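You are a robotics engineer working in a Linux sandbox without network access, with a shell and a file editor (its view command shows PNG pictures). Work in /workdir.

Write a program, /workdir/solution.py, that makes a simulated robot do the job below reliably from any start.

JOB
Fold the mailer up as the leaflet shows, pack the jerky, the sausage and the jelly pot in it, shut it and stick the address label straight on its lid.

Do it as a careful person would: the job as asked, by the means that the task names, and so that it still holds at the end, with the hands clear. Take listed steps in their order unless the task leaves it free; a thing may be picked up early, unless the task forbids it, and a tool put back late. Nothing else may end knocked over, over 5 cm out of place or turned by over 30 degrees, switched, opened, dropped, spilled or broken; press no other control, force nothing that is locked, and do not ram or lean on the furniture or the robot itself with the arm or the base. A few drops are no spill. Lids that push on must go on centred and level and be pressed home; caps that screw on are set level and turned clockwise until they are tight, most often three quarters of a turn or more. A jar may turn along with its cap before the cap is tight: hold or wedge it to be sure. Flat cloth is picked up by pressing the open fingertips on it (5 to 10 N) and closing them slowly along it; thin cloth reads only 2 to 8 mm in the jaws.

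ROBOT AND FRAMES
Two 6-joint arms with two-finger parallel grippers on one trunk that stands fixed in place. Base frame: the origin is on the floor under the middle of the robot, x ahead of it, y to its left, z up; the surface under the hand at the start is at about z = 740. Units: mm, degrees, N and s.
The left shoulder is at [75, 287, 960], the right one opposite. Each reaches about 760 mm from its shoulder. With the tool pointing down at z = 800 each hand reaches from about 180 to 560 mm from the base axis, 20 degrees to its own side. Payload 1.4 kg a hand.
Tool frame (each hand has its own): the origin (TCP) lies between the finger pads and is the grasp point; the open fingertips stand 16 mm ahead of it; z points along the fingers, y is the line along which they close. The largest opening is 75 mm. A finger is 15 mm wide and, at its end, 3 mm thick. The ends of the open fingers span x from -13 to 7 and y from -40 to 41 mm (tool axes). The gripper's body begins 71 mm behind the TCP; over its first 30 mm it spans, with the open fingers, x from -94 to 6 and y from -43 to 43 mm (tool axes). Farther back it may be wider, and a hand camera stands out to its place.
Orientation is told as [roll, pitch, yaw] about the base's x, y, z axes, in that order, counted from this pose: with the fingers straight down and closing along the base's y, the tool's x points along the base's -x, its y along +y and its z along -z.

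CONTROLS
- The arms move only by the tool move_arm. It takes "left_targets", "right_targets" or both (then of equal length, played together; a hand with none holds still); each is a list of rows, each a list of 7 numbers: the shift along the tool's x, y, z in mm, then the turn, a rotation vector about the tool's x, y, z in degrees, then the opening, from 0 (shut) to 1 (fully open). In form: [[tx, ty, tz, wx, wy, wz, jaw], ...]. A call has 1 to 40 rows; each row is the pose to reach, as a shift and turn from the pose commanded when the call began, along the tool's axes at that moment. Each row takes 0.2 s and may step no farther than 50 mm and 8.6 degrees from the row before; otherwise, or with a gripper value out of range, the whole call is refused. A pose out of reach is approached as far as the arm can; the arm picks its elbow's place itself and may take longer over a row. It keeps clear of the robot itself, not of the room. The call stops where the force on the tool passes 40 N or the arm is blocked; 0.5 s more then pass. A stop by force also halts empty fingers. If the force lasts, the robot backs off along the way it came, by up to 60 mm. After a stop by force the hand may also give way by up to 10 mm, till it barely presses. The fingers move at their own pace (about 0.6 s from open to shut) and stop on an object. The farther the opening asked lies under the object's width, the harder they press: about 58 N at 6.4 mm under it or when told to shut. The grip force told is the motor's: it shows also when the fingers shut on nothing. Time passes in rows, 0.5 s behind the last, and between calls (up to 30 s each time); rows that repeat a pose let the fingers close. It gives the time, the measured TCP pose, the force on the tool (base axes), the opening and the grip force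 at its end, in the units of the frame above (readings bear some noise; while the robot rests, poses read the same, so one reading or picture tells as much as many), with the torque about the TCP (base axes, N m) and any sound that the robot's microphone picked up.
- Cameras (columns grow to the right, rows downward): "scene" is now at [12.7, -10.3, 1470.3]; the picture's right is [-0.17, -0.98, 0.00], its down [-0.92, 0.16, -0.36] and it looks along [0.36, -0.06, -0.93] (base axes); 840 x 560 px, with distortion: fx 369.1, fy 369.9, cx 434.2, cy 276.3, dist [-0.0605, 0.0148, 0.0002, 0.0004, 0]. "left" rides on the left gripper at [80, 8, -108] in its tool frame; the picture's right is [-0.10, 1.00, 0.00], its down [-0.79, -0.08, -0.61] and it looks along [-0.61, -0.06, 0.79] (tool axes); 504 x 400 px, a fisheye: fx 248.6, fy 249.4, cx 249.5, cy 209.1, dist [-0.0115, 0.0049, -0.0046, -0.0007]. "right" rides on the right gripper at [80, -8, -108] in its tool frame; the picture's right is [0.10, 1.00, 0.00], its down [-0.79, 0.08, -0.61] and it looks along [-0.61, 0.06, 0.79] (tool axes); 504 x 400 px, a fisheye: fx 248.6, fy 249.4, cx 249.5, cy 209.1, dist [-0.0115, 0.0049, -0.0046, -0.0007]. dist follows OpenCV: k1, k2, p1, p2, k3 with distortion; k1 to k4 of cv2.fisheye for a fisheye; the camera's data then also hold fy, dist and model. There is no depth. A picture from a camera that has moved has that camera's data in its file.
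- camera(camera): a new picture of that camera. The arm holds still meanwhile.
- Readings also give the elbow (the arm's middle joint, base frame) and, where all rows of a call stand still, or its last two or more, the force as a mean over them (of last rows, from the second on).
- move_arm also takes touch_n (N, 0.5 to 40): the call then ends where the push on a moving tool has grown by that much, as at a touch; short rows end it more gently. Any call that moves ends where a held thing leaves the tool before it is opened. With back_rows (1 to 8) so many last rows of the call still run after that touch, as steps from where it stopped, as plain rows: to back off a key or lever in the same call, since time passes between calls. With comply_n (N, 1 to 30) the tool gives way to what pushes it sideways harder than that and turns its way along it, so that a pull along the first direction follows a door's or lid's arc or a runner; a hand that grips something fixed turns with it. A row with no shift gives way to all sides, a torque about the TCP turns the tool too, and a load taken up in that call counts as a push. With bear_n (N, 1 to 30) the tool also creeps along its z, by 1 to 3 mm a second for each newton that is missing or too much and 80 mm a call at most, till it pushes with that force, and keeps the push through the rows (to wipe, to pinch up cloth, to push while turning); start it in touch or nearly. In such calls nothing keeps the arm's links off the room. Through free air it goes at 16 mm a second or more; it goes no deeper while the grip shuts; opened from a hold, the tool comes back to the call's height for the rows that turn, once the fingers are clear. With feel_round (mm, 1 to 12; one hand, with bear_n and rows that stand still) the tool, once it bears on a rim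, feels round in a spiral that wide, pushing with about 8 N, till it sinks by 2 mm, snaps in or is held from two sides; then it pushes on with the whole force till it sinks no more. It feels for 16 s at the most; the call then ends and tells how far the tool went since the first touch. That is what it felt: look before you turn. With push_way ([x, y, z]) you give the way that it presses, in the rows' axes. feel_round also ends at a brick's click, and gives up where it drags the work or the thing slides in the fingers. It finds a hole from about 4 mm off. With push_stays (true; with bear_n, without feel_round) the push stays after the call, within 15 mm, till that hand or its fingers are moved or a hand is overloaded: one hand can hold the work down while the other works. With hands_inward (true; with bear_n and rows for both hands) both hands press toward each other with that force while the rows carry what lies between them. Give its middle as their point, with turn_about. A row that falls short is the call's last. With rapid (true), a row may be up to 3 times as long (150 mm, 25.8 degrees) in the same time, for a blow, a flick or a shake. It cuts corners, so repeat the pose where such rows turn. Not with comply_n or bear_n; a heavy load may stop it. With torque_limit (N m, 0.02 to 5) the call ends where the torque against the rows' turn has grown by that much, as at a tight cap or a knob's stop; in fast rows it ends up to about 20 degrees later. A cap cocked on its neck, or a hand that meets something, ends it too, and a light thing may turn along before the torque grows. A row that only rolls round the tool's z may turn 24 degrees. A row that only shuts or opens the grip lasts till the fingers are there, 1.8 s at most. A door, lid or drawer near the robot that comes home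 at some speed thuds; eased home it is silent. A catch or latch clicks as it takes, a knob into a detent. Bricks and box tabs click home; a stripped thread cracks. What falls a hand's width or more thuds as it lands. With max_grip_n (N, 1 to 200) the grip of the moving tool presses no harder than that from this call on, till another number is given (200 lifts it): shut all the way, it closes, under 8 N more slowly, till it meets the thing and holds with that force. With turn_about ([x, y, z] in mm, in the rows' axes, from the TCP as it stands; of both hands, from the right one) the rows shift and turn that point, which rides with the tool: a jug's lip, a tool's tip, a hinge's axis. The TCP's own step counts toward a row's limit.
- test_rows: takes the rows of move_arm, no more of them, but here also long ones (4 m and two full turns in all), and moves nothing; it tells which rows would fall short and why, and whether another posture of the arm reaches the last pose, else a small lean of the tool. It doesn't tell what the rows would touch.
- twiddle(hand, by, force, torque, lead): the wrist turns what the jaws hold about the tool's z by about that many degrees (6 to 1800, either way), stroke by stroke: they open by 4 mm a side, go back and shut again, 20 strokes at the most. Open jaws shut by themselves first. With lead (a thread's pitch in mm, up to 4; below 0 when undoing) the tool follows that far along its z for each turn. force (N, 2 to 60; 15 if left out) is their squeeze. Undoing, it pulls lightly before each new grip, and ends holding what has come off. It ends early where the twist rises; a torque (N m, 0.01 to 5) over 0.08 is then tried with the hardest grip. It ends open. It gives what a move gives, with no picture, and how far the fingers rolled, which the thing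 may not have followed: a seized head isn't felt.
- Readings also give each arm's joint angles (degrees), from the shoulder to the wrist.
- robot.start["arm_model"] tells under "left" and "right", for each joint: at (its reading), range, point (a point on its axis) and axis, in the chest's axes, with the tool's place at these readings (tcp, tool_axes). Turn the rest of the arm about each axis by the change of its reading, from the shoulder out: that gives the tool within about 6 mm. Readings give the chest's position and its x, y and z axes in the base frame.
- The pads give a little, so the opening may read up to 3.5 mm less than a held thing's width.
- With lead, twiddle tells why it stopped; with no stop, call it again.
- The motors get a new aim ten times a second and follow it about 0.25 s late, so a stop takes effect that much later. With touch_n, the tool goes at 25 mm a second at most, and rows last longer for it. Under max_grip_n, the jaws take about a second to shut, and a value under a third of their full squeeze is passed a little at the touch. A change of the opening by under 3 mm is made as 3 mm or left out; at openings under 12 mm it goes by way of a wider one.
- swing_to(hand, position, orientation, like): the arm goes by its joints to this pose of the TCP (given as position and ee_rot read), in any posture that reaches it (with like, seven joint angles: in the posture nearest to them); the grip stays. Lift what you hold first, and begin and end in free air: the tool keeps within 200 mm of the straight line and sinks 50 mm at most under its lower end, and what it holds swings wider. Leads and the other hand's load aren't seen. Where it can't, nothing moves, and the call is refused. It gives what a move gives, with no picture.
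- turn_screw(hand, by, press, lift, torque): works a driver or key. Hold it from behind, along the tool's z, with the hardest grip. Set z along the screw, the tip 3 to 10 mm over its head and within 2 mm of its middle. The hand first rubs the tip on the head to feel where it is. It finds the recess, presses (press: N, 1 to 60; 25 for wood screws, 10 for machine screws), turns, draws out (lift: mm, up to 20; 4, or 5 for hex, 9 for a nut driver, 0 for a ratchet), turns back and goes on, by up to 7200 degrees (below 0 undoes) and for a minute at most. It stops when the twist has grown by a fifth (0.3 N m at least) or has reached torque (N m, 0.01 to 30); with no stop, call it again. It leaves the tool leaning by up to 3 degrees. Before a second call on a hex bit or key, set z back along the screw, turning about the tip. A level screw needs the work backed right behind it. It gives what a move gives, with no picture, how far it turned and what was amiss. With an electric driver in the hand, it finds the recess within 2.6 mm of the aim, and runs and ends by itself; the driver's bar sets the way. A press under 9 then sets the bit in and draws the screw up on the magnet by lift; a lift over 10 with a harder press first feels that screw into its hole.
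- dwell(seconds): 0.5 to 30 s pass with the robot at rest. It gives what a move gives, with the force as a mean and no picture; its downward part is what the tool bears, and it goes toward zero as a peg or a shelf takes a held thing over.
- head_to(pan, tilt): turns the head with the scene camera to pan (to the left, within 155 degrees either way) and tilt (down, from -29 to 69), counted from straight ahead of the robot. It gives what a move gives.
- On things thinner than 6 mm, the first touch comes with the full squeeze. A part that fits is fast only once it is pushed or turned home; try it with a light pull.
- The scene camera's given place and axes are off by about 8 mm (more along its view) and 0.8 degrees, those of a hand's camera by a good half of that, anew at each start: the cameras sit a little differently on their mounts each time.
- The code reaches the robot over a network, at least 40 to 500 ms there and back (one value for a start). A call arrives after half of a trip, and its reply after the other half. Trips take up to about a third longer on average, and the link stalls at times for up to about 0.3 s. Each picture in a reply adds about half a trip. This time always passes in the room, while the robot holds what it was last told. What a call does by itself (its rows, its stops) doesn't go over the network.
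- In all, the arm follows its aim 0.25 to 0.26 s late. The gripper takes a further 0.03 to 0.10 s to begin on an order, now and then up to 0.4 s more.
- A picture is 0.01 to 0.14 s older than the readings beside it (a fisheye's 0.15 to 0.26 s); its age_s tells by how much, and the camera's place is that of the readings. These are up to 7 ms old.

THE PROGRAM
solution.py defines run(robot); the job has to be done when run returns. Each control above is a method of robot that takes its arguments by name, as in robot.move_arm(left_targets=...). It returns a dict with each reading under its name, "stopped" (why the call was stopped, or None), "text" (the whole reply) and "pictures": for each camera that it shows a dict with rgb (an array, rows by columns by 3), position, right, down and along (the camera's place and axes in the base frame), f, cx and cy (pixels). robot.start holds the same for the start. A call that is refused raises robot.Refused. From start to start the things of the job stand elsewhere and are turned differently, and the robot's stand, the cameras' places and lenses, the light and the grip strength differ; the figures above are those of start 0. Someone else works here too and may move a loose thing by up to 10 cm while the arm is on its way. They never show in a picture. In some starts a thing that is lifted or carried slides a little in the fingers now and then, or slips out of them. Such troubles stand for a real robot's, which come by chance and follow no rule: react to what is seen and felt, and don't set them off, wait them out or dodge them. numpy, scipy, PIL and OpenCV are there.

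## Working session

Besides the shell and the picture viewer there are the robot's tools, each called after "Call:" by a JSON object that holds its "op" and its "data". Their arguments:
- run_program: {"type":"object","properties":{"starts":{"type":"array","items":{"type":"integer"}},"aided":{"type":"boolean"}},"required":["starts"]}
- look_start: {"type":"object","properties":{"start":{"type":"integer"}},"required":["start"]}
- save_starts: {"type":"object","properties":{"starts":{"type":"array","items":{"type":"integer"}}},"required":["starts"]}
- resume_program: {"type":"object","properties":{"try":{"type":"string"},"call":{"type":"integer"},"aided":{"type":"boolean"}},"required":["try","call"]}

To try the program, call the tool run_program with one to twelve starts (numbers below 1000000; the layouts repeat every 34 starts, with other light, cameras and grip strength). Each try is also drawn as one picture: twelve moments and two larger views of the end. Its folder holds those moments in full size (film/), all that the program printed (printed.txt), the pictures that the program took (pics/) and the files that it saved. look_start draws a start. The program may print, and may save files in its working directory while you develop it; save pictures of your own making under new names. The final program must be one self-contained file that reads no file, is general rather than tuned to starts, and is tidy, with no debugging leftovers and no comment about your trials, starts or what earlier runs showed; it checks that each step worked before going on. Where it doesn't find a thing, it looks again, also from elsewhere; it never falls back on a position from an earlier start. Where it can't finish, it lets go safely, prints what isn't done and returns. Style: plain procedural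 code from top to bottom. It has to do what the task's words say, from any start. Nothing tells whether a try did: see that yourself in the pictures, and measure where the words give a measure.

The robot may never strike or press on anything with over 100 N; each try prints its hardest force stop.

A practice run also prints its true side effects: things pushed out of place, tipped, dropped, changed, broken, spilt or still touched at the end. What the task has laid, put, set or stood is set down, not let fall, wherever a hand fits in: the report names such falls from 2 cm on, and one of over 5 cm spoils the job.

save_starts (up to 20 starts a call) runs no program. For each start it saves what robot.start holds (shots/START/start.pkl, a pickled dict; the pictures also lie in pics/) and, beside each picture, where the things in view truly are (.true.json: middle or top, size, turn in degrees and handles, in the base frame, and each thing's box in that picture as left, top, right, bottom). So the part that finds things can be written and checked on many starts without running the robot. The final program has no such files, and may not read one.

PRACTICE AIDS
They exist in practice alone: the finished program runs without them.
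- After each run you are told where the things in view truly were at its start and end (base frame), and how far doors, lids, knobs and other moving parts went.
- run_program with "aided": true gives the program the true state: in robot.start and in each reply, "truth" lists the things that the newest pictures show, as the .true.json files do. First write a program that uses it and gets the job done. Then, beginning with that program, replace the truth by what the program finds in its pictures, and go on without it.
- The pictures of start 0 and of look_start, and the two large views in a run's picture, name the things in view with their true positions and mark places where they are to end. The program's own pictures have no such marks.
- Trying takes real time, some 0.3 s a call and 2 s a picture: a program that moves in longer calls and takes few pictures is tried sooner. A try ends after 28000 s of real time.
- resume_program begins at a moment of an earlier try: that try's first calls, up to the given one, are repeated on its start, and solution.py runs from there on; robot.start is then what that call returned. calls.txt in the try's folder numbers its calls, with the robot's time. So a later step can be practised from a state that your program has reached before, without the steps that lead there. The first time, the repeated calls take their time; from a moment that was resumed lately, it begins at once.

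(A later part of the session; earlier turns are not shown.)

```bash
cd /workdir; ls; ls src dev; wc -l src/*.py dev/act.py; cat src/1_core.py
```

```text
dev
pics
runs
shots
solution.py
src
start0
dev:
__pycache__
a.png
act.py
avg.png
b.png
build.py
cal17.pkl
cal22.pkl
cal4.pkl
ck
ck2
clr.py
flat.py
geo.py
harness.py
kin.py
lay.py
layouts.pkl
lib.py
lk.py
log.sh
m0.png
m12.png
m24.png
main.py
mont.py
peel.py
rect.py
t1.py
t10.py
t11.py
t12.py
t13.py
t14.py
t15.py
t16.py
t17.py
t18.py
t2.py
t3.py
t4.py
t5.py
t6.py
t7.py
t8.py
t9.py
v.py

src:
1_core.py
2_vision.py
3_room.py
4_fold.py
9_run.py
  330 src/1_core.py
  515 src/2_vision.py
  295 src/3_room.py
  333 src/4_fold.py
   21 src/9_run.py
  261 dev/act.py
 1755 total
"""Fold a mailer from its flat blank, pack three foods in it, shut it and label it.

The arms and cameras are first calibrated on the flat blank. From then on a jointed model of the
card is fitted to the pictures before and after each step. Units: mm, degrees, N.
A pose is (TCP position, tool axes as columns, jaw gap), where None keeps what is commanded.
Mailer axes: origin on the table under the middle of the floor, x to its right, y to its lid.
"""
from types import SimpleNamespace

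import cv2
import numpy as np
from scipy.ndimage import map_coordinates
from scipy.spatial.transform import Rotation

S = SimpleNamespace()  # all that is known about the robot and the things
X, Y, Z = np.eye(3)
TABLE_Z = 740.0
SIDE = {'left': 1, 'right': -1}
OTHER = {'left': 'right', 'right': 'left'}


class Failure(Exception):
    """A step cannot be done."""


# ---------------------------------------------------------------- geometry

def vec(*values):
    return np.array(values, float)


def unit(v):
    return v / np.linalg.norm(v, axis=-1, keepdims=True)


def cos_sin(angle):
    return np.cos(np.radians(angle)), np.sin(np.radians(angle))


def wrap(angle):
    return (angle + 180) % 360 - 180


def rot(axis, angle):
    x, y, z = axis
    c, s = cos_sin(angle)
    k = np.array([[0, -z, y], [z, 0, -x], [-y, x, 0]])
    return np.eye(3) + s * k + (1 - c) * k @ k


def from_turn(turn):
    return Rotation.from_rotvec(turn, degrees=True).as_matrix()


def to_turn(R):
    return Rotation.from_matrix(R).as_rotvec(degrees=True)


def frame(z, x):
    """Tool axes with the fingers along z and the camera's side toward x."""
    z = unit(z)
    x = unit(x - z * (x @ z))
    return np.column_stack([x, np.cross(z, x), z])


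def tilted(way, tilt, camera_side):
    """Tool axes that point down, with the fingertips leading toward `way` by `tilt`."""
    c, s = cos_sin(tilt)
    return frame(way * s - Z * c, camera_side * (1, 1, 0))


def tip(point, R, gap=None, x=0, y=0):
    """The pose that puts the spot (x, y) of the fingertips' plane at `point`."""
    return point - R @ vec(x, y, TIP[2]), R, gap


def against(point, normal, R):
    """The pose whose shut fingertips touch a panel's middle plane at `point`, pushing along `normal`."""
    return tip(point - normal * (1.5 + np.abs(normal @ R) @ (6.5, 3, 0)), R, 0)


# ---------------------------------------------------------------- arms

DOWN = np.diag([-1.0, 1, -1])
TIP = vec(0, 0, 16)
OPEN = 75
LIMITS = vec([-148, 173], [-88, 118], [14, 175], [-88, 88], [2, 178], [-118, 118])
STIFFNESS = vec(80, 80, 80, 10, 10, 10)  # N m / rad
LEVERS = vec(.5, .5, .45, .25, .18, .06)  # about the longest lever of the fingertips at each joint, m
SAG = vec(0, 1.8, 0, 3.5, 4.5, 4.5)  # unread bend of each joint per metre of the hand's lever
HAND_BALLS = vec([90, 0, -118, 26], [-44, 0, -115, 32], [-44, 0, -170, 34], [-80, 0, -80, 18],
                 [-25, 45, -82, 16], [-25, -45, -82, 16])  # x, y, z and radius in the tool's frame
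# An arm's errors: six joint offsets, a shift of the whole arm, shift and turn of its camera.
ARM_SPREAD = vec(1, 1, 1, 3, 3, 3, 15, 6, 5, 5, 5, 5, .5, .5, .5)


def shoulder(hand):
    return vec(60, 300 * SIDE[hand], 960)


def forward(hand, q):
    """TCP position, tool axes and Jacobian (per radian, in metres) at these joint angles."""
    s = SIDE[hand]
    links = ((-s * Z, q[0], (20, 0, 0)), (Y, q[1], (0, 0, 264)), (Y, q[2] - 90, (245, 0, 60)),
             (Y, q[3] - 90, (0, 0, -74)), (s * X, q[4] - 90, (0, 0, 0)), (s * Z, q[5], (-44, 0, -166.3)))
    p, R, points, axes = shoulder(hand), np.eye(3), [], []
    for axis, angle, link in links:
        points.append(p)
        axes.append(R @ axis)
        R = R @ rot(axis, angle)
        p = p + R @ link
    return p, R @ DOWN, np.hstack([np.cross(axes, p - points) / 1000, axes]).T


def inverse(hand, p, R):
    """Joint angles for a pose. Beyond reach the elbow comes out stretched, outside its limits."""
    s = SIDE[hand]
    d = p - R @ vec(44, 0, 166.3) - shoulder(hand)
    bearing = np.degrees(np.arctan2(d[1], d[0]))
    m = rot(Z, -bearing) @ R @ DOWN
    pitch, roll = np.degrees(np.arctan2([m[0, 2], m[1, 0]], [m[2, 2], m[1, 1]]))
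    swing = np.degrees(np.arcsin(np.clip(-m[1, 2], -1, 1)))
    wrist = vec(np.hypot(d[0], d[1]) - 20, 0, d[2]) + rot(Y, pitch) @ vec(0, 0, 74)
    upper, fore = 264, np.hypot(245, 60)
    bend = np.arccos(np.clip((wrist @ wrist - upper ** 2 - fore ** 2) / (2 * upper * fore), -1, 1))
    lift = np.degrees(np.arctan2(wrist[0], wrist[2]) - np.arctan2(fore * np.sin(bend), upper + fore * np.cos(bend)))
    elbow = np.degrees(bend + np.arctan2(60, 245))
    return vec(-s * bearing, lift, elbow, wrap(pitch - lift - elbow + 180), 90 + s * swing, s * roll)


def torques(R, jacobian, force, at):
    return jacobian.T @ np.r_[force, np.cross(R @ at / 1000, force)]


def joint_error(hand, q, errors):
    _, R, jacobian = forward(hand, q)
    return errors[:6] + SAG * torques(R, jacobian, -Z, vec(-20, 0, -90))


def true_pose(hand, q, errors):
    """Where the tool truly is when its motors read q."""
    p, R, _ = forward(hand, q + joint_error(hand, q, errors))
    return p + errors[6:9], R


def true_joints(hand, pose):
    return inverse(hand, pose[0] - S.errors[hand][6:9], pose[1])


def motor_joints(hand, pose):
    q = true_joints(hand, pose)
    return q - joint_error(hand, q, S.errors[hand])


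def margin(hand, pose):
    """How far the nearest joint stays from its limit; below zero the pose is out of reach."""
    q = true_joints(hand, pose)
    q = np.array([q, q - S.errors[hand][:6]])
    return min((q - LIMITS[:, 0]).min(), (LIMITS[:, 1] - q).min())


def ease(hand, pose):
    """The lesser of the joints' margin and the hand's room from the shelf that carries the arms."""
    x, y, z = (pose[0] + HAND_BALLS[:, :3] @ pose[1].T).T
    outside = np.linalg.norm(np.clip([x - 160, np.abs(y) - 410, np.abs(z - 867) - 27], 0, None), axis=0)
    return min(margin(hand, pose), (outside - HAND_BALLS[:, 3]).min() - 15)


def read_pose(hand):
    turn = Rotation.from_euler('xyz', S.reply[hand + '_ee_rot'], degrees=True)
    return vec(*S.reply[hand + '_position']), turn.as_matrix() @ DOWN


def read_joints(hand):
    return inverse(hand, *read_pose(hand))


def jaw_gap(hand):
    return S.reply[hand + '_finger_gap']


def where(hand, at=TIP):
    """The true place of a point of the tool."""
    p, R = true_pose(hand, read_joints(hand), S.errors[hand])
    return p + R @ at


def commanded(hand):
    p, R, gap = S.command[hand]
    return *true_pose(hand, inverse(hand, p, R), S.errors[hand]), gap


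def lean(hand, pose, force, at=TIP):
    """The pose to command so that the soft arm stands at `pose` and pushes with `force`."""
    q = true_joints(hand, pose)
    _, R, jacobian = forward(hand, q)
    p, R, _ = forward(hand, q + np.degrees(torques(R, jacobian, force, at) / STIFFNESS))
    return p + S.errors[hand][6:9], R, pose[2]


def felt(hand, at=TIP):
    """The force that the tool exerts, from how far the joints trail their command."""
    q = read_joints(hand)
    _, R, jacobian = forward(hand, q)
    weight = 1 / vec(.7, 1, 1, .1, .1, .1)
    per_newton = np.column_stack([torques(R, jacobian, axis, at) for axis in (X, Y, Z)])
    load = STIFFNESS * np.radians(inverse(hand, *S.command[hand][:2]) - q)
    return np.linalg.lstsq(per_newton * weight[:, None], load * weight, rcond=None)[0]


def call(control, **arguments):
    try:
        reply = getattr(S.robot, control)(**arguments)
    except S.robot.Refused as refusal:
        raise Failure(f'{control} was refused: {refusal}') from refusal
    if 'left_position' in reply:
        S.reply = {key: value for key, value in reply.items() if key != 'pictures'}
    S.clicks += str(reply.get('heard')).count('click')
    return reply


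def dwell(seconds):
    call('dwell', seconds=seconds)


def cut_into_rows(paths, step, turn):
    """Rows for the hands' paths, played together, each with the number of its way point."""
    now, rows = {hand: commanded(hand) for hand in paths}, []
    for number, goals in enumerate(zip(*paths.values())):
        goal = {hand: [old if new is None else new for old, new in zip(now[hand], pose)]
                for hand, pose in zip(paths, goals)}
        shift = {hand: goal[hand][0] - now[hand][0] for hand in paths}
        twist = {hand: to_turn(now[hand][1].T @ goal[hand][1]) for hand in paths}
        count = int(max(max(np.linalg.norm(shift[hand]) / step, np.linalg.norm(twist[hand]) / turn)
                        for hand in paths)) + 1
        for share in np.arange(1, count + 1) / count:
            row = {}
            for hand, (p, R, gap) in now.items():
                pose = p + shift[hand] * share, R @ from_turn(twist[hand] * share)
                row[hand] = (*forward(hand, motor_joints(hand, pose))[:2], gap + (goal[hand][2] - gap) * share)
            rows.append((number, row))
        now = goal
    return rows


def send(rows, options):
    """One move_arm call; tells why it ended early, or None."""
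    targets = {}
    for hand in rows[0]:
        p0, R0, _ = S.command[hand]
        targets[hand + '_targets'] = [[*(R0.T @ (p - p0)).tolist(), *to_turn(R0.T @ R).tolist(),
                                       float(np.clip(gap / OPEN, 0, 1))] for p, R, gap in (row[hand] for row in rows)]
    reply = call('move_arm', **targets, **options)
    S.command.update(rows[-1])
    short = any('out of reach' in key for key in reply)
    for hand in SIDE if reply['stopped'] else rows[0] if short else ():
        S.command[hand] = (*read_pose(hand), S.command[hand][2])
        S.adrift.add(hand)
    return reply['stopped'] or ('out of reach' if short else None)


def move_hands(paths, step=30, turn=8, **options):
    """Take one or both hands through their way points; tells why they stopped early, or None."""
    resting = {hand: [commanded(hand)] for hand in SIDE if hand not in paths}
    for _ in range(3):
        rows, stop = cut_into_rows(paths, step, turn), None
        while rows and not stop:
            batch, rows = rows[:40], rows[40:]
            stop = send([row for _, row in batch], options)
        if stop and resting:  # a stop also takes the push off a hand that holds the card down
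            send([row for _, row in cut_into_rows(resting, 10, turn)], {})
        if not stop or 'left the tool' not in stop:
            break
        # Card that slides between the jaws is reported as a lost load: go on from that row.
        reached = min(batch, key=lambda item: sum(
            np.linalg.norm(p - S.command[hand][0]) + abs(gap - jaw_gap(hand)) for hand, (p, _, gap) in item[1].items()))
        paths = {hand: path[reached[0]:] for hand, path in paths.items()}
    return stop


def move(hand, *poses, **options):
    return move_hands({hand: list(poses)}, **options)


def jaws(hand, gap, **options):
    move(hand, (None, None, gap), **options)


def follow(hand, poses, limit):
    """Push something along: overshoot each pose by as much as the joints give way just then, up to `limit` N."""
    for pose in poses:
        give = inverse(hand, *S.command[hand][:2]) - read_joints(hand)
        most = 1 + np.degrees(limit * LEVERS / STIFFNESS)
        p, R, _ = forward(hand, true_joints(hand, pose) + give / max(1, np.abs(give / most).max()))
        move(hand, (p + S.errors[hand][6:9], R, pose[2]), step=15)


def lift_off(*hands, height=100):
    """Take the push off these hands where they stand, and raise them."""
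    poses = {hand: true_pose(hand, read_joints(hand), S.errors[hand]) for hand in hands}
    move_hands({hand: [(p + 3 * Z, R, None), (p + height * Z, R, None)] for hand, (p, R) in poses.items()}, step=20)


def travel(hand, goal, height=0):
    """A long move, by the joints, with the fingertips no lower than at either end or than `height`."""
    start = commanded(hand)
    height = max(TABLE_Z + height, min((p + R @ TIP)[2] for p, R, _ in (start, goal)))
    q0, q1 = true_joints(hand, start), true_joints(hand, goal)
    path = []
    for q in np.linspace(q0, q1, int(np.abs(q1 - q0).max() / 6) + 2):
        p, R, _ = forward(hand, q)
        p = p + S.errors[hand][6:9]
        path.append((p + Z * max(0, height - (p + R @ TIP)[2]), R, None))
    stop = move(hand, *path, goal, step=45)
    if stop and np.linalg.norm(where(hand) - goal[0] - goal[1] @ TIP) > 25:
        raise Failure(f'the {hand} hand could not get there: {stop}')


def park(*hands):
    """Put the hands aside, where their cameras see the middle of the table."""
    for hand in hands:
        travel(hand, tip(vec(330, 380 * SIDE[hand], 950), frame(-Z, vec(-.2, SIDE[hand], 0))))
        if hand in S.adrift:  # after a stop the command is known only roughly: name it outright
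            p, R, _ = S.command[hand]
            call('swing_to', hand=hand, position=p.tolist(),
                 orientation=Rotation.from_matrix(R @ DOWN).as_euler('xyz', degrees=True).tolist(),
                 like=np.insert(inverse(hand, p, R), 2, 0).tolist())
            S.adrift.discard(hand)
```

```bash
cd /workdir; cat src/4_fold.py; cat src/9_run.py; cat dev/harness.py
```

```text
# ---------------------------------------------------------------- lifting flat panels

def hold_down(hand, point, R, bias):
    """Press the floor on the table with shut fingertips."""
    travel(hand, tip(point + 110 * Z, R, 0))
    touch = tip(point + 4 * Z, R)
    move(hand, tip(point + 25 * Z, R), step=25)
    move(hand, touch, lean(hand, touch, -4 * Z), step=8)
    spot = vec(*point[:2], where(hand)[2])
    if spot[2] > TABLE_Z + 12:
        raise Failure(f'the {hand} hand did not get down to the floor of the mailer')
    for force in (19, 15, 12):
        if not move(hand, lean(hand, tip(spot, R), bias - force * Z), step=6):
            break


def toward_robot(way):
    across = np.cross(Z, way)
    return across if across[0] < 0 else -across


def lifter(hand, edge, way, radius):
    """What a hand needs to swing a panel up: its free edge, the way to its hinge and how far that is."""
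    camera_side = toward_robot(way)
    return SimpleNamespace(hand=hand, edge=edge, way=way, radius=radius, camera_side=camera_side, ground=0, shift=0,
                           face=3 * np.sign(frame(-Z, camera_side)[:, 1] @ way))


def at_edge(lift, ahead, height, push=0, up=0, tilt=-8, back=0):
    """Shut fingertips, flat side first, `ahead` of where the edge lay; `back` leans the hand toward the robot."""
    R = rot(np.cross(Z, lift.camera_side), back) @ tilted(lift.way, tilt, lift.camera_side)
    pose = tip(lift.edge + ahead * lift.way + (lift.ground + height) * Z, R, 0, y=lift.face)
    return lean(lift.hand, pose, push * lift.way + up * Z)


def on_arc(lift, angle, reach, force=0, push=0, tilt=45, back=0, under=2):
    """Fingertips on the panel's underside, `reach` from its hinge; `push` is a force toward the hinge."""
    c, s = cos_sin(angle)
    return at_edge(lift, lift.shift + lift.radius - reach * c - under * s, reach * s + under * (.75 - c),
                   push * c + force * s, force * c - push * s, tilt, back)


def got_to(lift):
    offset = where(lift.hand, vec(0, lift.face, TIP[2])) - lift.edge
    return offset @ lift.way, offset[2] - lift.ground


def creep_to_edge(lift, aim):
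    """The fingertips would stick on the table, so they float just over it until the edge stops them."""
    height = 1.5
    move(lift.hand, at_edge(lift, aim - 4, height + 3), at_edge(lift, aim, height), step=6)
    for _ in range(14):
        ahead, over = got_to(lift)
        if aim - ahead > 12 or ahead > 9:
            break
        height += np.clip(1 - over, -1, 1)
        aim += 3.5 * (abs(1 - over) < .7 or aim - ahead > 6)
        move(lift.hand, at_edge(lift, ahead, height, .17 * (aim - ahead)))
    ahead = got_to(lift)[0]
    move(lift.hand, *[at_edge(lift, ahead, 0, 1.5, -2.5)] * 2, at_edge(lift, ahead, 0, 2.8, -1), step=4)
    lift.shift = np.clip(got_to(lift)[0], -8, 8)


def hook(lift, first_lift, crease):
    """Get the fingertips under the free edge of a flat panel and lift it by 20 degrees.

    The edge is first raised by friction and let go, which leaves a gap under it for the second
    go. `crease` is the force that bends it.
    """
    hand = lift.hand
    travel(hand, at_edge(lift, -18, 90))
    move(hand, at_edge(lift, -18, 15), step=25)
    move(hand, at_edge(lift, -16, 3), at_edge(lift, -16, 0, 0, -3), step=8)
    lift.ground += np.clip(got_to(lift)[1], -5, 5)
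    move(hand, at_edge(lift, -16, 5))
    creep_to_edge(lift, -12)
    move(hand, *(at_edge(lift, lift.shift, first_lift + more, 2.8, 2.2) for more in (-1, 0)), step=3)
    move(hand, at_edge(lift, lift.shift - 12, first_lift + 2), step=10)
    creep_to_edge(lift, lift.shift - 10)
    firm, yielding = max(2.8, crease), 10 if crease > 3 else 20
    arc = [on_arc(lift, angle, lift.radius, 1 + crease * min(1, angle / yielding), 2.8 if angle < 5 else firm, tilt, under=0)
           for angle, tilt in ((1, 0), (2, 10), (3, 20), (4, 30), (6, 40), (8, 45), (12, 45), (16, 45), (20, 45))]
    move(hand, *arc[:6], step=5)
    move(hand, *arc[6:], step=8)


# ---------------------------------------------------------------- front and back wall

def overbend(lift, start, end, tilt):
    """Bend a wall far over, and keep it there for a while, so that it springs back to upright."""
    angles = [*np.arange(start, end, 8), end, end, end]
    follow(lift.hand, [on_arc(lift, angle, 56, tilt=tilt) for angle in angles], 22)
    dwell(30)
    move(lift.hand, on_arc(lift, 130, 56, 4, tilt=tilt), on_arc(lift, 105, 56, 2, tilt=tilt),
         on_arc(lift, 75, 56, tilt=tilt), on_arc(lift, 25, 56, tilt=55), step=15)


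def look_at_walls(**expected):
    """Look with both hands aside. Bending a wall far over also bends its ears and the lid back."""
    ranges = {'front': (0, 110), 'back': (0, 110), 'lid': (-70, 50)}
    ranges.update({f'{side} {wall} ear': (-50, 130) for side in SIDE for wall in ('front', 'back')})
    park('left', 'right')
    look('left', 'right', **{name: (expected.get(name, S.box[name]), *limits) for name, limits in ranges.items()
                             if name in ('front', 'back') or S.box[PANELS[name][0]] > 30})


def fold_front_wall():
    for _ in range(6):
        way = box_way(0, 1, 0)
        lift = lifter('right', box_point(25, -131, 0), way, 69)
        hold_down('left', box_point(25, 25, 0), tilted(-way, 30, toward_robot(way)), -2.5 * way)
        if S.box['front'] < 25:
            hook(lift, 4, 4.5)
            move('right', on_arc(lift, 30, 66, 4, 3), on_arc(lift, 45, 58, 4, 1),
                 *(on_arc(lift, angle, 55, 4.5) for angle in (60, 75, 85)), step=8)
            look('right', front=(75, 0, 110))
        else:
            travel('right', on_arc(lift, 45, 160))
            move('right', on_arc(lift, 8, 95), on_arc(lift, 12, 60), on_arc(lift, S.box['front'] - 10, 56), step=15)
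        if S.box['front'] >= 25:
            overbend(lift, S.box['front'] + 10, 147, 45)
            S.box['front'] = 85
        move('right', on_arc(lift, 20, 110), on_arc(lift, 45, 160), step=25)
        lift_off('left')
        look_at_walls()
        if S.box['front'] > 72:
            return
    raise Failure('the front wall could not be folded up')


def fold_back_wall():
    """The lid is lifted by its flap; the fingertips then slide down it to the back wall."""
    for _ in range(6):
        way = box_way(0, -1, 0)
        lift = lifter('left', box_point(0, 313, 0), way, 251)
        hold_down('right', box_point(0, -24, 0), tilted(-way, 10, toward_robot(way)), -2.5 * way)
        if S.box['back'] + S.box['lid'] < 30:
            hook(lift, 35, 1.3)
            move('left', on_arc(lift, 22, 240, 1.5, 1, 60), on_arc(lift, 24, 212, 1.5, 1, 70), on_arc(lift, 28, 172, 2, 1, 70),
                 on_arc(lift, 40, 160, 2, 0, 68), on_arc(lift, 55, 150, 2, 0, 66), on_arc(lift, 70, 140, 2, 0, 65), step=15)
            move('left', on_arc(lift, 68, 100, 2, 0, 65), on_arc(lift, 66, 56, 3, 1, 65), on_arc(lift, 85, 56, 5, 0, 60), step=12)
            look('left', back=(80, 0, 110), lid=(0, -40, 40))
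        else:
            travel('left', on_arc(lift, 20, 290, tilt=55))
            move('left', on_arc(lift, 14, 255, tilt=62), on_arc(lift, 18, 130, tilt=65), on_arc(lift, 25, 56, tilt=58), step=20)
        if S.box['back'] >= 25:
            overbend(lift, S.box['back'] + 5, 149, 52)
            S.box.update(back=80, lid=-30)
        move('left', on_arc(lift, 20, 130, tilt=65), on_arc(lift, 20, 255, tilt=62), step=20)
        lift_off('right')
        look_at_walls()
        if S.box['back'] > 68:
            return
    raise Failure('the back wall could not be folded up')


def carrying_poses(hand, heading, goal):
    """Poses that pinch the front wall and slide the mailer toward `goal`, as far as the hand reaches."""
    start = vec(S.box['x'], S.box['y'], S.box['yaw'])
    change = vec(*(goal[:2] - start[:2]), wrap(goal[2] - start[2]))
    along = 35 * np.sign(box_way(1, 0, 0) @ vec(-.5, SIDE[hand], 0)) * (abs(change[2]) > 25)
    poses = []
    for x, y, yaw in np.linspace(start, start + change, 13):
        p, R, _ = tip(vec(x, y, TABLE_Z) + rot(Z, yaw) @ vec(along, -63, 38), frame(-Z, rot(Z, yaw + heading) @ X))
        if min(ease(hand, (p + height * Z, R)) for height in (0, 70)) < 5:
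            break
        poses.append(((p, R, None), {'x': x, 'y': y, 'yaw': yaw}))
    return hand, poses


def carry_to(spot):
    """Slide the mailer to a spot by its front wall, in as many bites as it takes."""
    for _ in range(6):
        if is_at(spot, 12, 5):
            return
        hands = ('right', 'left') if S.box['yaw'] < -50 else ('right',)
        hand, route = max((carrying_poses(hand, heading, vec(*S.spots[spot])) for hand in hands for heading in (0, 180)),
                          key=lambda option: len(option[1]))
        if len(route) < 2:
            break
        (p, R, _), away = route[0][0], box_way(0, -7, 0)
        travel(hand, (p + away + 70 * Z, R, 60))
        move(hand, (p + away + 12 * Z, R, None), (p, R, None), step=20)
        jaws(hand, 0, max_grip_n=30)
        move(hand, *(pose for pose, _ in route[1:]), step=15)
        jaws(hand, 45, max_grip_n=200)
        lift_off(hand, height=70)
        S.box.update(route[-1][1])
        look_at_walls()
    raise Failure('the mailer could not be brought into place')


# ---------------------------------------------------------------- the sides

EAR_ANGLES = (-35, 0, 45, 90, 150)
# At these angles of an ear: the bearing of the wrist from the fingertips, the tilt, the camera's bearing.
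EAR_HAND = {'front': ((-58, -58, -42, -10, 12), (34, 39, 45, 48, 44), (-32, -35, -55, -55, -20)),
            'back': ((12, 11, 4, -15, -35), (53, 53, 53, 50, 42), (-80, -77, -78, -90, -125))}


def hold_floor(side):
    s = -SIDE[side]
    R = rot(box_way(1, 0, 0), 15) @ tilted(box_way(s, 0, 0), 8, box_way(0, -1, 0))
    hold_down(OTHER[side], box_point(-45 * s, -15, 0), R, box_way(s, 0, 0))


def on_ear(side, wall, angle, off=(0, 0, 0)):
    """Fingertips low down on an ear's outer face; `off` shifts them outward, away from the floor and up."""
    s, e = -SIDE[side], 1 if wall == 'back' else -1
    (c, n), (ce, ne) = cos_sin(max(S.box[wall], 84)), cos_sin(angle)
    up, inward = vec(0, e * c, n), vec(0, -e * n, c)
    bearing, tilt, camera = (np.interp(angle, EAR_ANGLES, values) for values in EAR_HAND[wall])
    outward, camera_side = (box_way(*(rot(Z, turn) @ X * (s, 1, 1))) for turn in (bearing, camera))
    point = vec(97.5 * s, 61.5 * e, 1.5) + 13 * up + 45 * (ce * s * X + ne * inward) + vec(s, e, 1) * off
    return against(box_point(*point), box_way(*(ce * inward - ne * s * X)), tilted(-outward, tilt, camera_side))


def fold_ear(side, wall):
    """Push an ear round until it nearly lies against its wall; it springs back to square."""
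    start = np.clip(S.box[f'{side} {wall} ear'] - 22, -55, 60)
    off = (55, 8, 4) if wall == 'back' and start < 40 else (0, 0, 0)
    travel(side, on_ear(side, wall, start, np.add(off, (0, 0, 100))))
    move(side, on_ear(side, wall, start, off), on_ear(side, wall, start), step=20)
    follow(side, [on_ear(side, wall, angle) for angle in (*np.arange(start + 15, 145, 15), 152, 152)], 4)
    dwell(8)
    move(side, *(on_ear(side, wall, angle) for angle in (130, 100, 75, 55)), step=15)
    move(side, on_ear(side, wall, 55, (45, 0, 10)), on_ear(side, wall, 55, (55, 0, 100)), step=25)


def right_back_wall(side):
    """Push the lid forward from behind, which leaves the back wall standing more upright."""
    s = -SIDE[side]
    R = rot(Z, -12 * s) @ tilted(box_way(-s, 0, 0), 55, box_way(0, -1, 0))

    def at(x, y, z, force=0):
        return lean(side, tip(box_point(x * s, y, z), R, 0, x=7), box_way(0, -force, 0))

    travel(side, at(190, 110, 110))
    move(side, at(175, 128, 45), at(95, 135, 42), step=20)
    move(side, at(95, 122, 85, .5), at(95, 95, 110, 1), at(95, 62, 120, 1.5), at(95, 40, 114, 2), step=10)
    dwell(3)
    move(side, at(95, 62, 120), at(95, 90, 115), at(190, 90, 130), step=15)


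def right_front_wall(side):
    s = -SIDE[side]
    R = rot(box_way(1, 0, 0), 10) @ tilted(box_way(-s, 0, 0), 20, box_way(-s, -.7, 0))

    def at(y, z, force=0):
        return lean(side, tip(box_point(80 * s, y, z), R, 0), box_way(0, force, 0))

    travel(side, at(-105, 110))
    move(side, at(-105, 45), at(-80, 45), at(-64, 45, 1.5), step=15)
    move(side, at(-95, 50), at(-95, 110), step=20)


def raise_side(side):
    """Stand the side's outer and inner wall up as one; the fingertips stay behind the inner wall."""
    s = -SIDE[side]
    for _ in range(5):
        lift = lifter(side, box_point(246 * s, -8, 0), box_way(-s, 0, 0), 145)
        hook(lift, 20, 1.8)
        move(side, *(on_arc(lift, angle, reach, force, push, tilt, np.interp(angle, (20, 75), (0, 25))) for angle, reach, force, push, tilt in (
            (30, 138, 1.5, 1, 50), (45, 125, 1.5, 0, 50), (60, 118, 1.5, 0, 45), (75, 118, 2, 0, 45), (88, 118, 2, 0, 45))), step=12)
        look(side, **{side + '_outer': (75, 0, 100), side + '_top': (8, 0, 40), side + '_inner': (8, 0, 40)})
        if S.box[side + ' outer'] > 40:
            p, R, _ = on_arc(lift, 90, 122)
            return in_box(p + R @ TIP)[0] * s - 105.8
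    raise Failure(f'the {side} side could not be lifted')


def roll_side(side, shift):
    """Roll the inner wall over the ears between the jaws, and press its tabs into their slots."""
    s = -SIDE[side]
    inward, front = box_way(-s, 0, 0), box_way(0, -1, 0)

    def rolling(angle, tilt, force, gap):
        c, n = cos_sin(angle)
        R = rot(box_way(1, 0, 0), np.interp(angle, (150, 225), (25, 45))) @ tilted(inward, tilt, front)
        finger = np.sign(R[:, 1] @ inward) * gap / 2
        x = np.interp(angle, (90, 180, 270), (100.9, 98.5, 94)) + 50 * c + np.interp(angle, (90, 180, 270), (4, 2, 1.5)) * n
        point = box_point(s * (shift + x), np.interp(angle, (150, 225), (-8, 30)), np.interp(angle, (180, 270), (74, 70)) + 50 * n - 2 * c)
        return lean(side, tip(point, R, gap, y=finger), force * (inward * n + Z * c), vec(0, finger, TIP[2]))

    def astride(height, down, gap, outward=0):
        point = box_point(s * (shift + 97.5 + max(gap - 10, 0) / 2 * (outward > 0)), 35, height)
        pose = lean(side, tip(point, rot(box_way(1, 0, 0), 45) @ frame(-Z, front), gap), -down * Z, vec(8, 0, -65))
        return lean(side, pose, -outward * inward)

    move(side, *(rolling(90, 45, 2.5, gap) for gap in range(0, 76, 15)), step=10)
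    move(side, rolling(105, 42, 4, 75), rolling(120, 36, 4, 75), rolling(135, 28, 4, 75), step=10)
    move(side, rolling(150, 18, 4, 75), rolling(165, 8, 4, 75), rolling(185, 0, 4, 72), step=10)
    move(side, rolling(200, 0, 3, 62), rolling(212, 0, 3, 52), rolling(225, 0, 2, 44), step=6)
    move(side, rolling(240, 0, 1, 34), rolling(250, 0, 1, 28), step=6)
    move(side, astride(18, 5, 28), step=5)
    jaws(side, 0)
    move(side, astride(18, 15, 0, 5), step=6)
    move(side, astride(18, 15, 20, 5))
    move(side, astride(18, 20, 20, 4), step=8)
    move(side, astride(25, 0, 35), step=8)
    move(side, astride(115, 0, 35), step=20)


def look_at_ears(side):
    look(side, **{f'{side} {wall} ear': (85, -50, 130) for wall in ('front', 'back')},
         front=(S.box['front'], 50, 110), back=(S.box['back'], 50, 110), lid=(S.box['lid'], -70, 50))


def fold_ears(side):
    carry_to('right' if side == 'right' else 'rest')
    hold_floor(side)
    for _ in range(4):
        undone = [wall for wall in ('front', 'back') if S.box[f'{side} {wall} ear'] < 78]
        if not undone:
            break
        for wall in undone:
            fold_ear(side, wall)
        look_at_ears(side)
    else:
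        raise Failure(f'the {side} ears could not be folded in')
    if S.box['front'] < 82:
        right_front_wall(side)
        look_at_ears(side)


def fold_side(side):
    roll_side(side, raise_side(side))
    lift_off(OTHER[side])
    S.box.update({side + ' outer': 90, side + ' top': 90, side + ' inner': 90, 'front': 88, 'back': 88,
                  side + ' front ear': 90, side + ' back ear': 90})
    look_at_walls()


# ---------------------------------------------------------------- the job

STEPS = (
    ('finding the blank', calibrate),
    ('making room', make_room),
    ('laying out the blank', lay_out_blank),
    ('folding up the front wall', fold_front_wall),
    ('folding up the back wall', fold_back_wall),
    ('turning', lambda: carry_to('right')),
    ('folding in the right ears', lambda: fold_ears('right')),
    ('locking the right side', lambda: fold_side('right')),
    ('folding in the left ears', lambda: fold_ears('left')),
    ('locking the left side', lambda: fold_side('left')),
)


def begin(robot):
    S.robot, S.reply = robot, robot.start
    S.command = {hand: (*read_pose(hand), min(OPEN, jaw_gap(hand))) for hand in SIDE}
    S.errors = {'scene': np.zeros(6), 'left': np.zeros(15), 'right': np.zeros(15)}
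    S.adrift, S.things, S.packed, S.clicks = set(SIDE), {}, [], 0
import sys,os,glob,pickle,time,traceback; sys.path.insert(0,'/workdir/dev')
import numpy as np, cv2, main
from main import *
np.set_printoptions(precision=1,suppress=True,linewidth=200)
SH={'front':('front wall','F'),'back':('back wall','B'),'lid':('lid','lid'),'flap':('tuck flap','tf')}
for s in('left','right'):
    for a,b,c in(('front ear','front ear','fe'),('back ear','back ear','be'),('wing','lid wing','w'),('outer','outer wall','o'),('top','wall top','t'),('inner','inner wall','i')): SH[f'{s} {a}']=(f'{s} {b}',s[0]+c)
H=SimpleNamespace(n=0,truth={},now={},last={},verbose=0,dump=0,k=0)
def tang(n):
    t=H.now.get('mailer '+SH[n][0]); return t['now'] if t else None
def changes():
    o=[]; m=H.now.get('mailer')
    if m:
        v=(*m['centre'],m['yaw'],m['tilt'])
        if np.abs(np.subtract(v,H.last.get('M',0))).max()>1.5: H.last['M']=v; o.append('M%.0f,%.0f,%.0f y%.0f t%.0f'%(v[0],v[1],v[2]-741,v[3],v[4]))
    for n in SH:
        a=tang(n)
        if a is not None and abs(a-H.last.get(n,0))>1.4: H.last[n]=a; o.append(f'{SH[n][1]}={a:.0f}')
    for n in FOODS+('address label','label feeder'):
        t=H.now.get(n)
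        if t:
            v=(*t['centre'],t['yaw'],t['tilt'])
            if np.abs(np.subtract(v,H.last.get(n,0))).max()>2: H.last[n]=v; o.append(n[:5]+'%.0f,%.0f,%.0f y%.0f t%.0f'%(v[0],v[1],v[2]-740,v[3],v[4]))
    return ' '.join(o)
def caller():
    f=[x for x in traceback.extract_stack() if x.filename.endswith('main.py') and x.name not in('call','send','move','move_hands','jaws','dwell','take_picture','travel','park','look','follow','lift_off','<listcomp>')]
    return f'{f[-1].name[:12]}:{f[-1].lineno}' if f else ''
class Spy:
    def __init__(s,r): s.r=r; s.start=r.start; s.Refused=r.Refused
    def __getattr__(s,n):
        def f(**k):
            r=getattr(s.r,n)(**k); H.n+=1
            if r.get('truth') is not None: H.now={t['name']:t for t in r['truth']}; H.truth.update(H.now)
            c=changes(); x=[f'{k}:{r[k]}'[:150] for k in r if 'out of reach' in k or k=='heard']+([f"STOP {r['stopped']}"[:110]] if r.get('stopped') else [])
            if (c and n!='camera') or x or (H.verbose and n=='move_arm'):
                hs=[h for h in SIDE if h+'_targets' in k]; old=S.reply; t=''
                if hs and hasattr(S,'box'):
                    S.reply=r; t=' '.join(f"{h[0]}{in_box(where(h)).round().astype(int)}g{jaw_gap(h):.0f}".replace('  ',' ') for h in hs); S.reply=old
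                print(f"  {H.n} {caller()} {c}",t,*x)
            elif c: print(f"  {H.n} seen {c}")
            return r
        return f
def overlay(v,lines=True):
    im=v.rgb[...,::-1].copy(); g=np.log(.45)/np.log(np.clip(np.median(im)/255,.1,.8)); im=(255*(im/255.)**min(1,g)).astype(np.uint8)
    im=cv2.resize(im,None,fx=2,fy=2,interpolation=cv2.INTER_CUBIC); uv=project(v,card_points(S.box)[0])*2+.5
    for p in np.split(uv,RIM_ENDS)*lines: cv2.polylines(im,[(p*16).astype(np.int32)],True,(0,255,0),1,cv2.LINE_AA,4)
    return im
_look=main.look
def look(*a,**k):
    t0=time.process_time(); before=dict(S.box); V=_look(*a,**k); m=H.truth.get('mailer'); o=''
    if m:
        T={n:(H.truth.get('mailer '+SH[n][0]) or {}).get('now') for n in SH}
        o=f"err {S.box['x']-m['centre'][0]:.1f},{S.box['y']-m['centre'][1]:.1f},{wrap(S.box['yaw']-m['yaw']):.1f} "+' '.join(f"{SH[n][1]}={S.box[n]:.0f}/{T[n]:.0f}" for n in SH if T[n] is not None and (abs(S.box[n]-T[n])>3 or (n.replace(' ','_') in k or n in k) and abs(T[n]-before[n])>3))
    else: o=f"{S.box['x']:.0f},{S.box['y']:.0f},{S.box['yaw']:.0f} "+' '.join(f"{SH[n][1]}={S.box[n]:.0f}" for n in SH if abs(S.box[n]-before[n])>3)
    print(f"  {H.n} LOOK {caller()} d{disagreement(V[0]):.3f} {time.process_time()-t0:.1f}s",o)
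    est=dict(S.box)
    if H.cheat:
        for n in SH:
            if tang(n) is not None or SH[n][0] and H.truth.get('mailer '+SH[n][0]): S.box[n]=H.truth['mailer '+SH[n][0]]['now']
    if H.dump: pickle.dump(dict(before=before,after=est,a=a,k=k,table=S.table,truth=dict(H.truth),views=[{x:y for x,y in vars(v).items() if not(isinstance(y,np.ndarray) and y.ndim==2 and y.size>9)} for v in V]),open(f'look{H.n:04d}.pkl','wb'))
    return V
main.look=look
_ft=main.find_thing
def find_thing(view,name,*a,**k):
    f=_ft(view,name,*a,**k); t=H.now.get('address label' if name=='label' else name)
    print(f"  {H.n} find {name} {view.camera}",f and f"{f.score:.2f} "+(f"err {(f.place-t['centre'])[:2]} {wrap(2*(f.turn-t['yaw']-90*(name=='label')))/2*(name!='jelly pot'):.0f}" if t else f"{f.place[:2]} {f.turn}")); return f
main.find_thing=find_thing
def key(r): return vec(r['time'],sum(r['left_position']),sum(r['right_position']),sum(r['left_ee_rot']),sum(r['right_ee_rot']))
def drive(robot,stop=99,verbose=0,dump=1,steps=None,after=None,cheat=0):
    begin(Spy(robot)); k=0; out=sys.stdout; t00=time.time(); log=[]
    if robot.start['time']>0:
        d=lambda f:np.abs((vec(*map(float,os.path.basename(f)[:-4].split('_')))-key(robot.start))*[.5,3,3,3,3]).sum()-1e-5*(os.path.getmtime(f)-time.time())
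        f=min(glob.glob('/workdir/dev/ck2/*.pkl'),key=d); a,b=pickle.load(open(f,'rb')); vars(S).update(a); vars(H).update(b); k=H.k; print('checkpoint',round(d(f),1),k,H.n)
    H.verbose=verbose; H.cheat=cheat; H.dump=dump; steps=steps or main.STEPS
    sys.stdout=open('log.txt','w')
    try:
        for i in range(k,len(steps)+1):
            H.k=i
            if i: pickle.dump(({k:v for k,v in vars(S).items() if k not in('robot','reply')},vars(H)),open('/workdir/dev/ck2/%.1f_%.1f_%.1f_%.1f_%.1f.pkl'%tuple(key(S.reply)),'wb'))
            log.append(f'{i}@{H.n}')
            if i>=min(stop,len(steps)): break
            print(f"== {i} {steps[i][0]} call {H.n} t{S.reply['time']:.0f} real {time.time()-t00:.0f}"); steps[i][1]()
        if after: after()
    except Failure as e: print('FAILURE',e); log.append(f'FAILURE {e}')
    except Exception: traceback.print_exc(file=sys.stdout); log.append(traceback.format_exc()[-500:])
    finally: sys.stdout.close(); sys.stdout=out
    print(*log,f'real {time.time()-t00:.0f}s')
```

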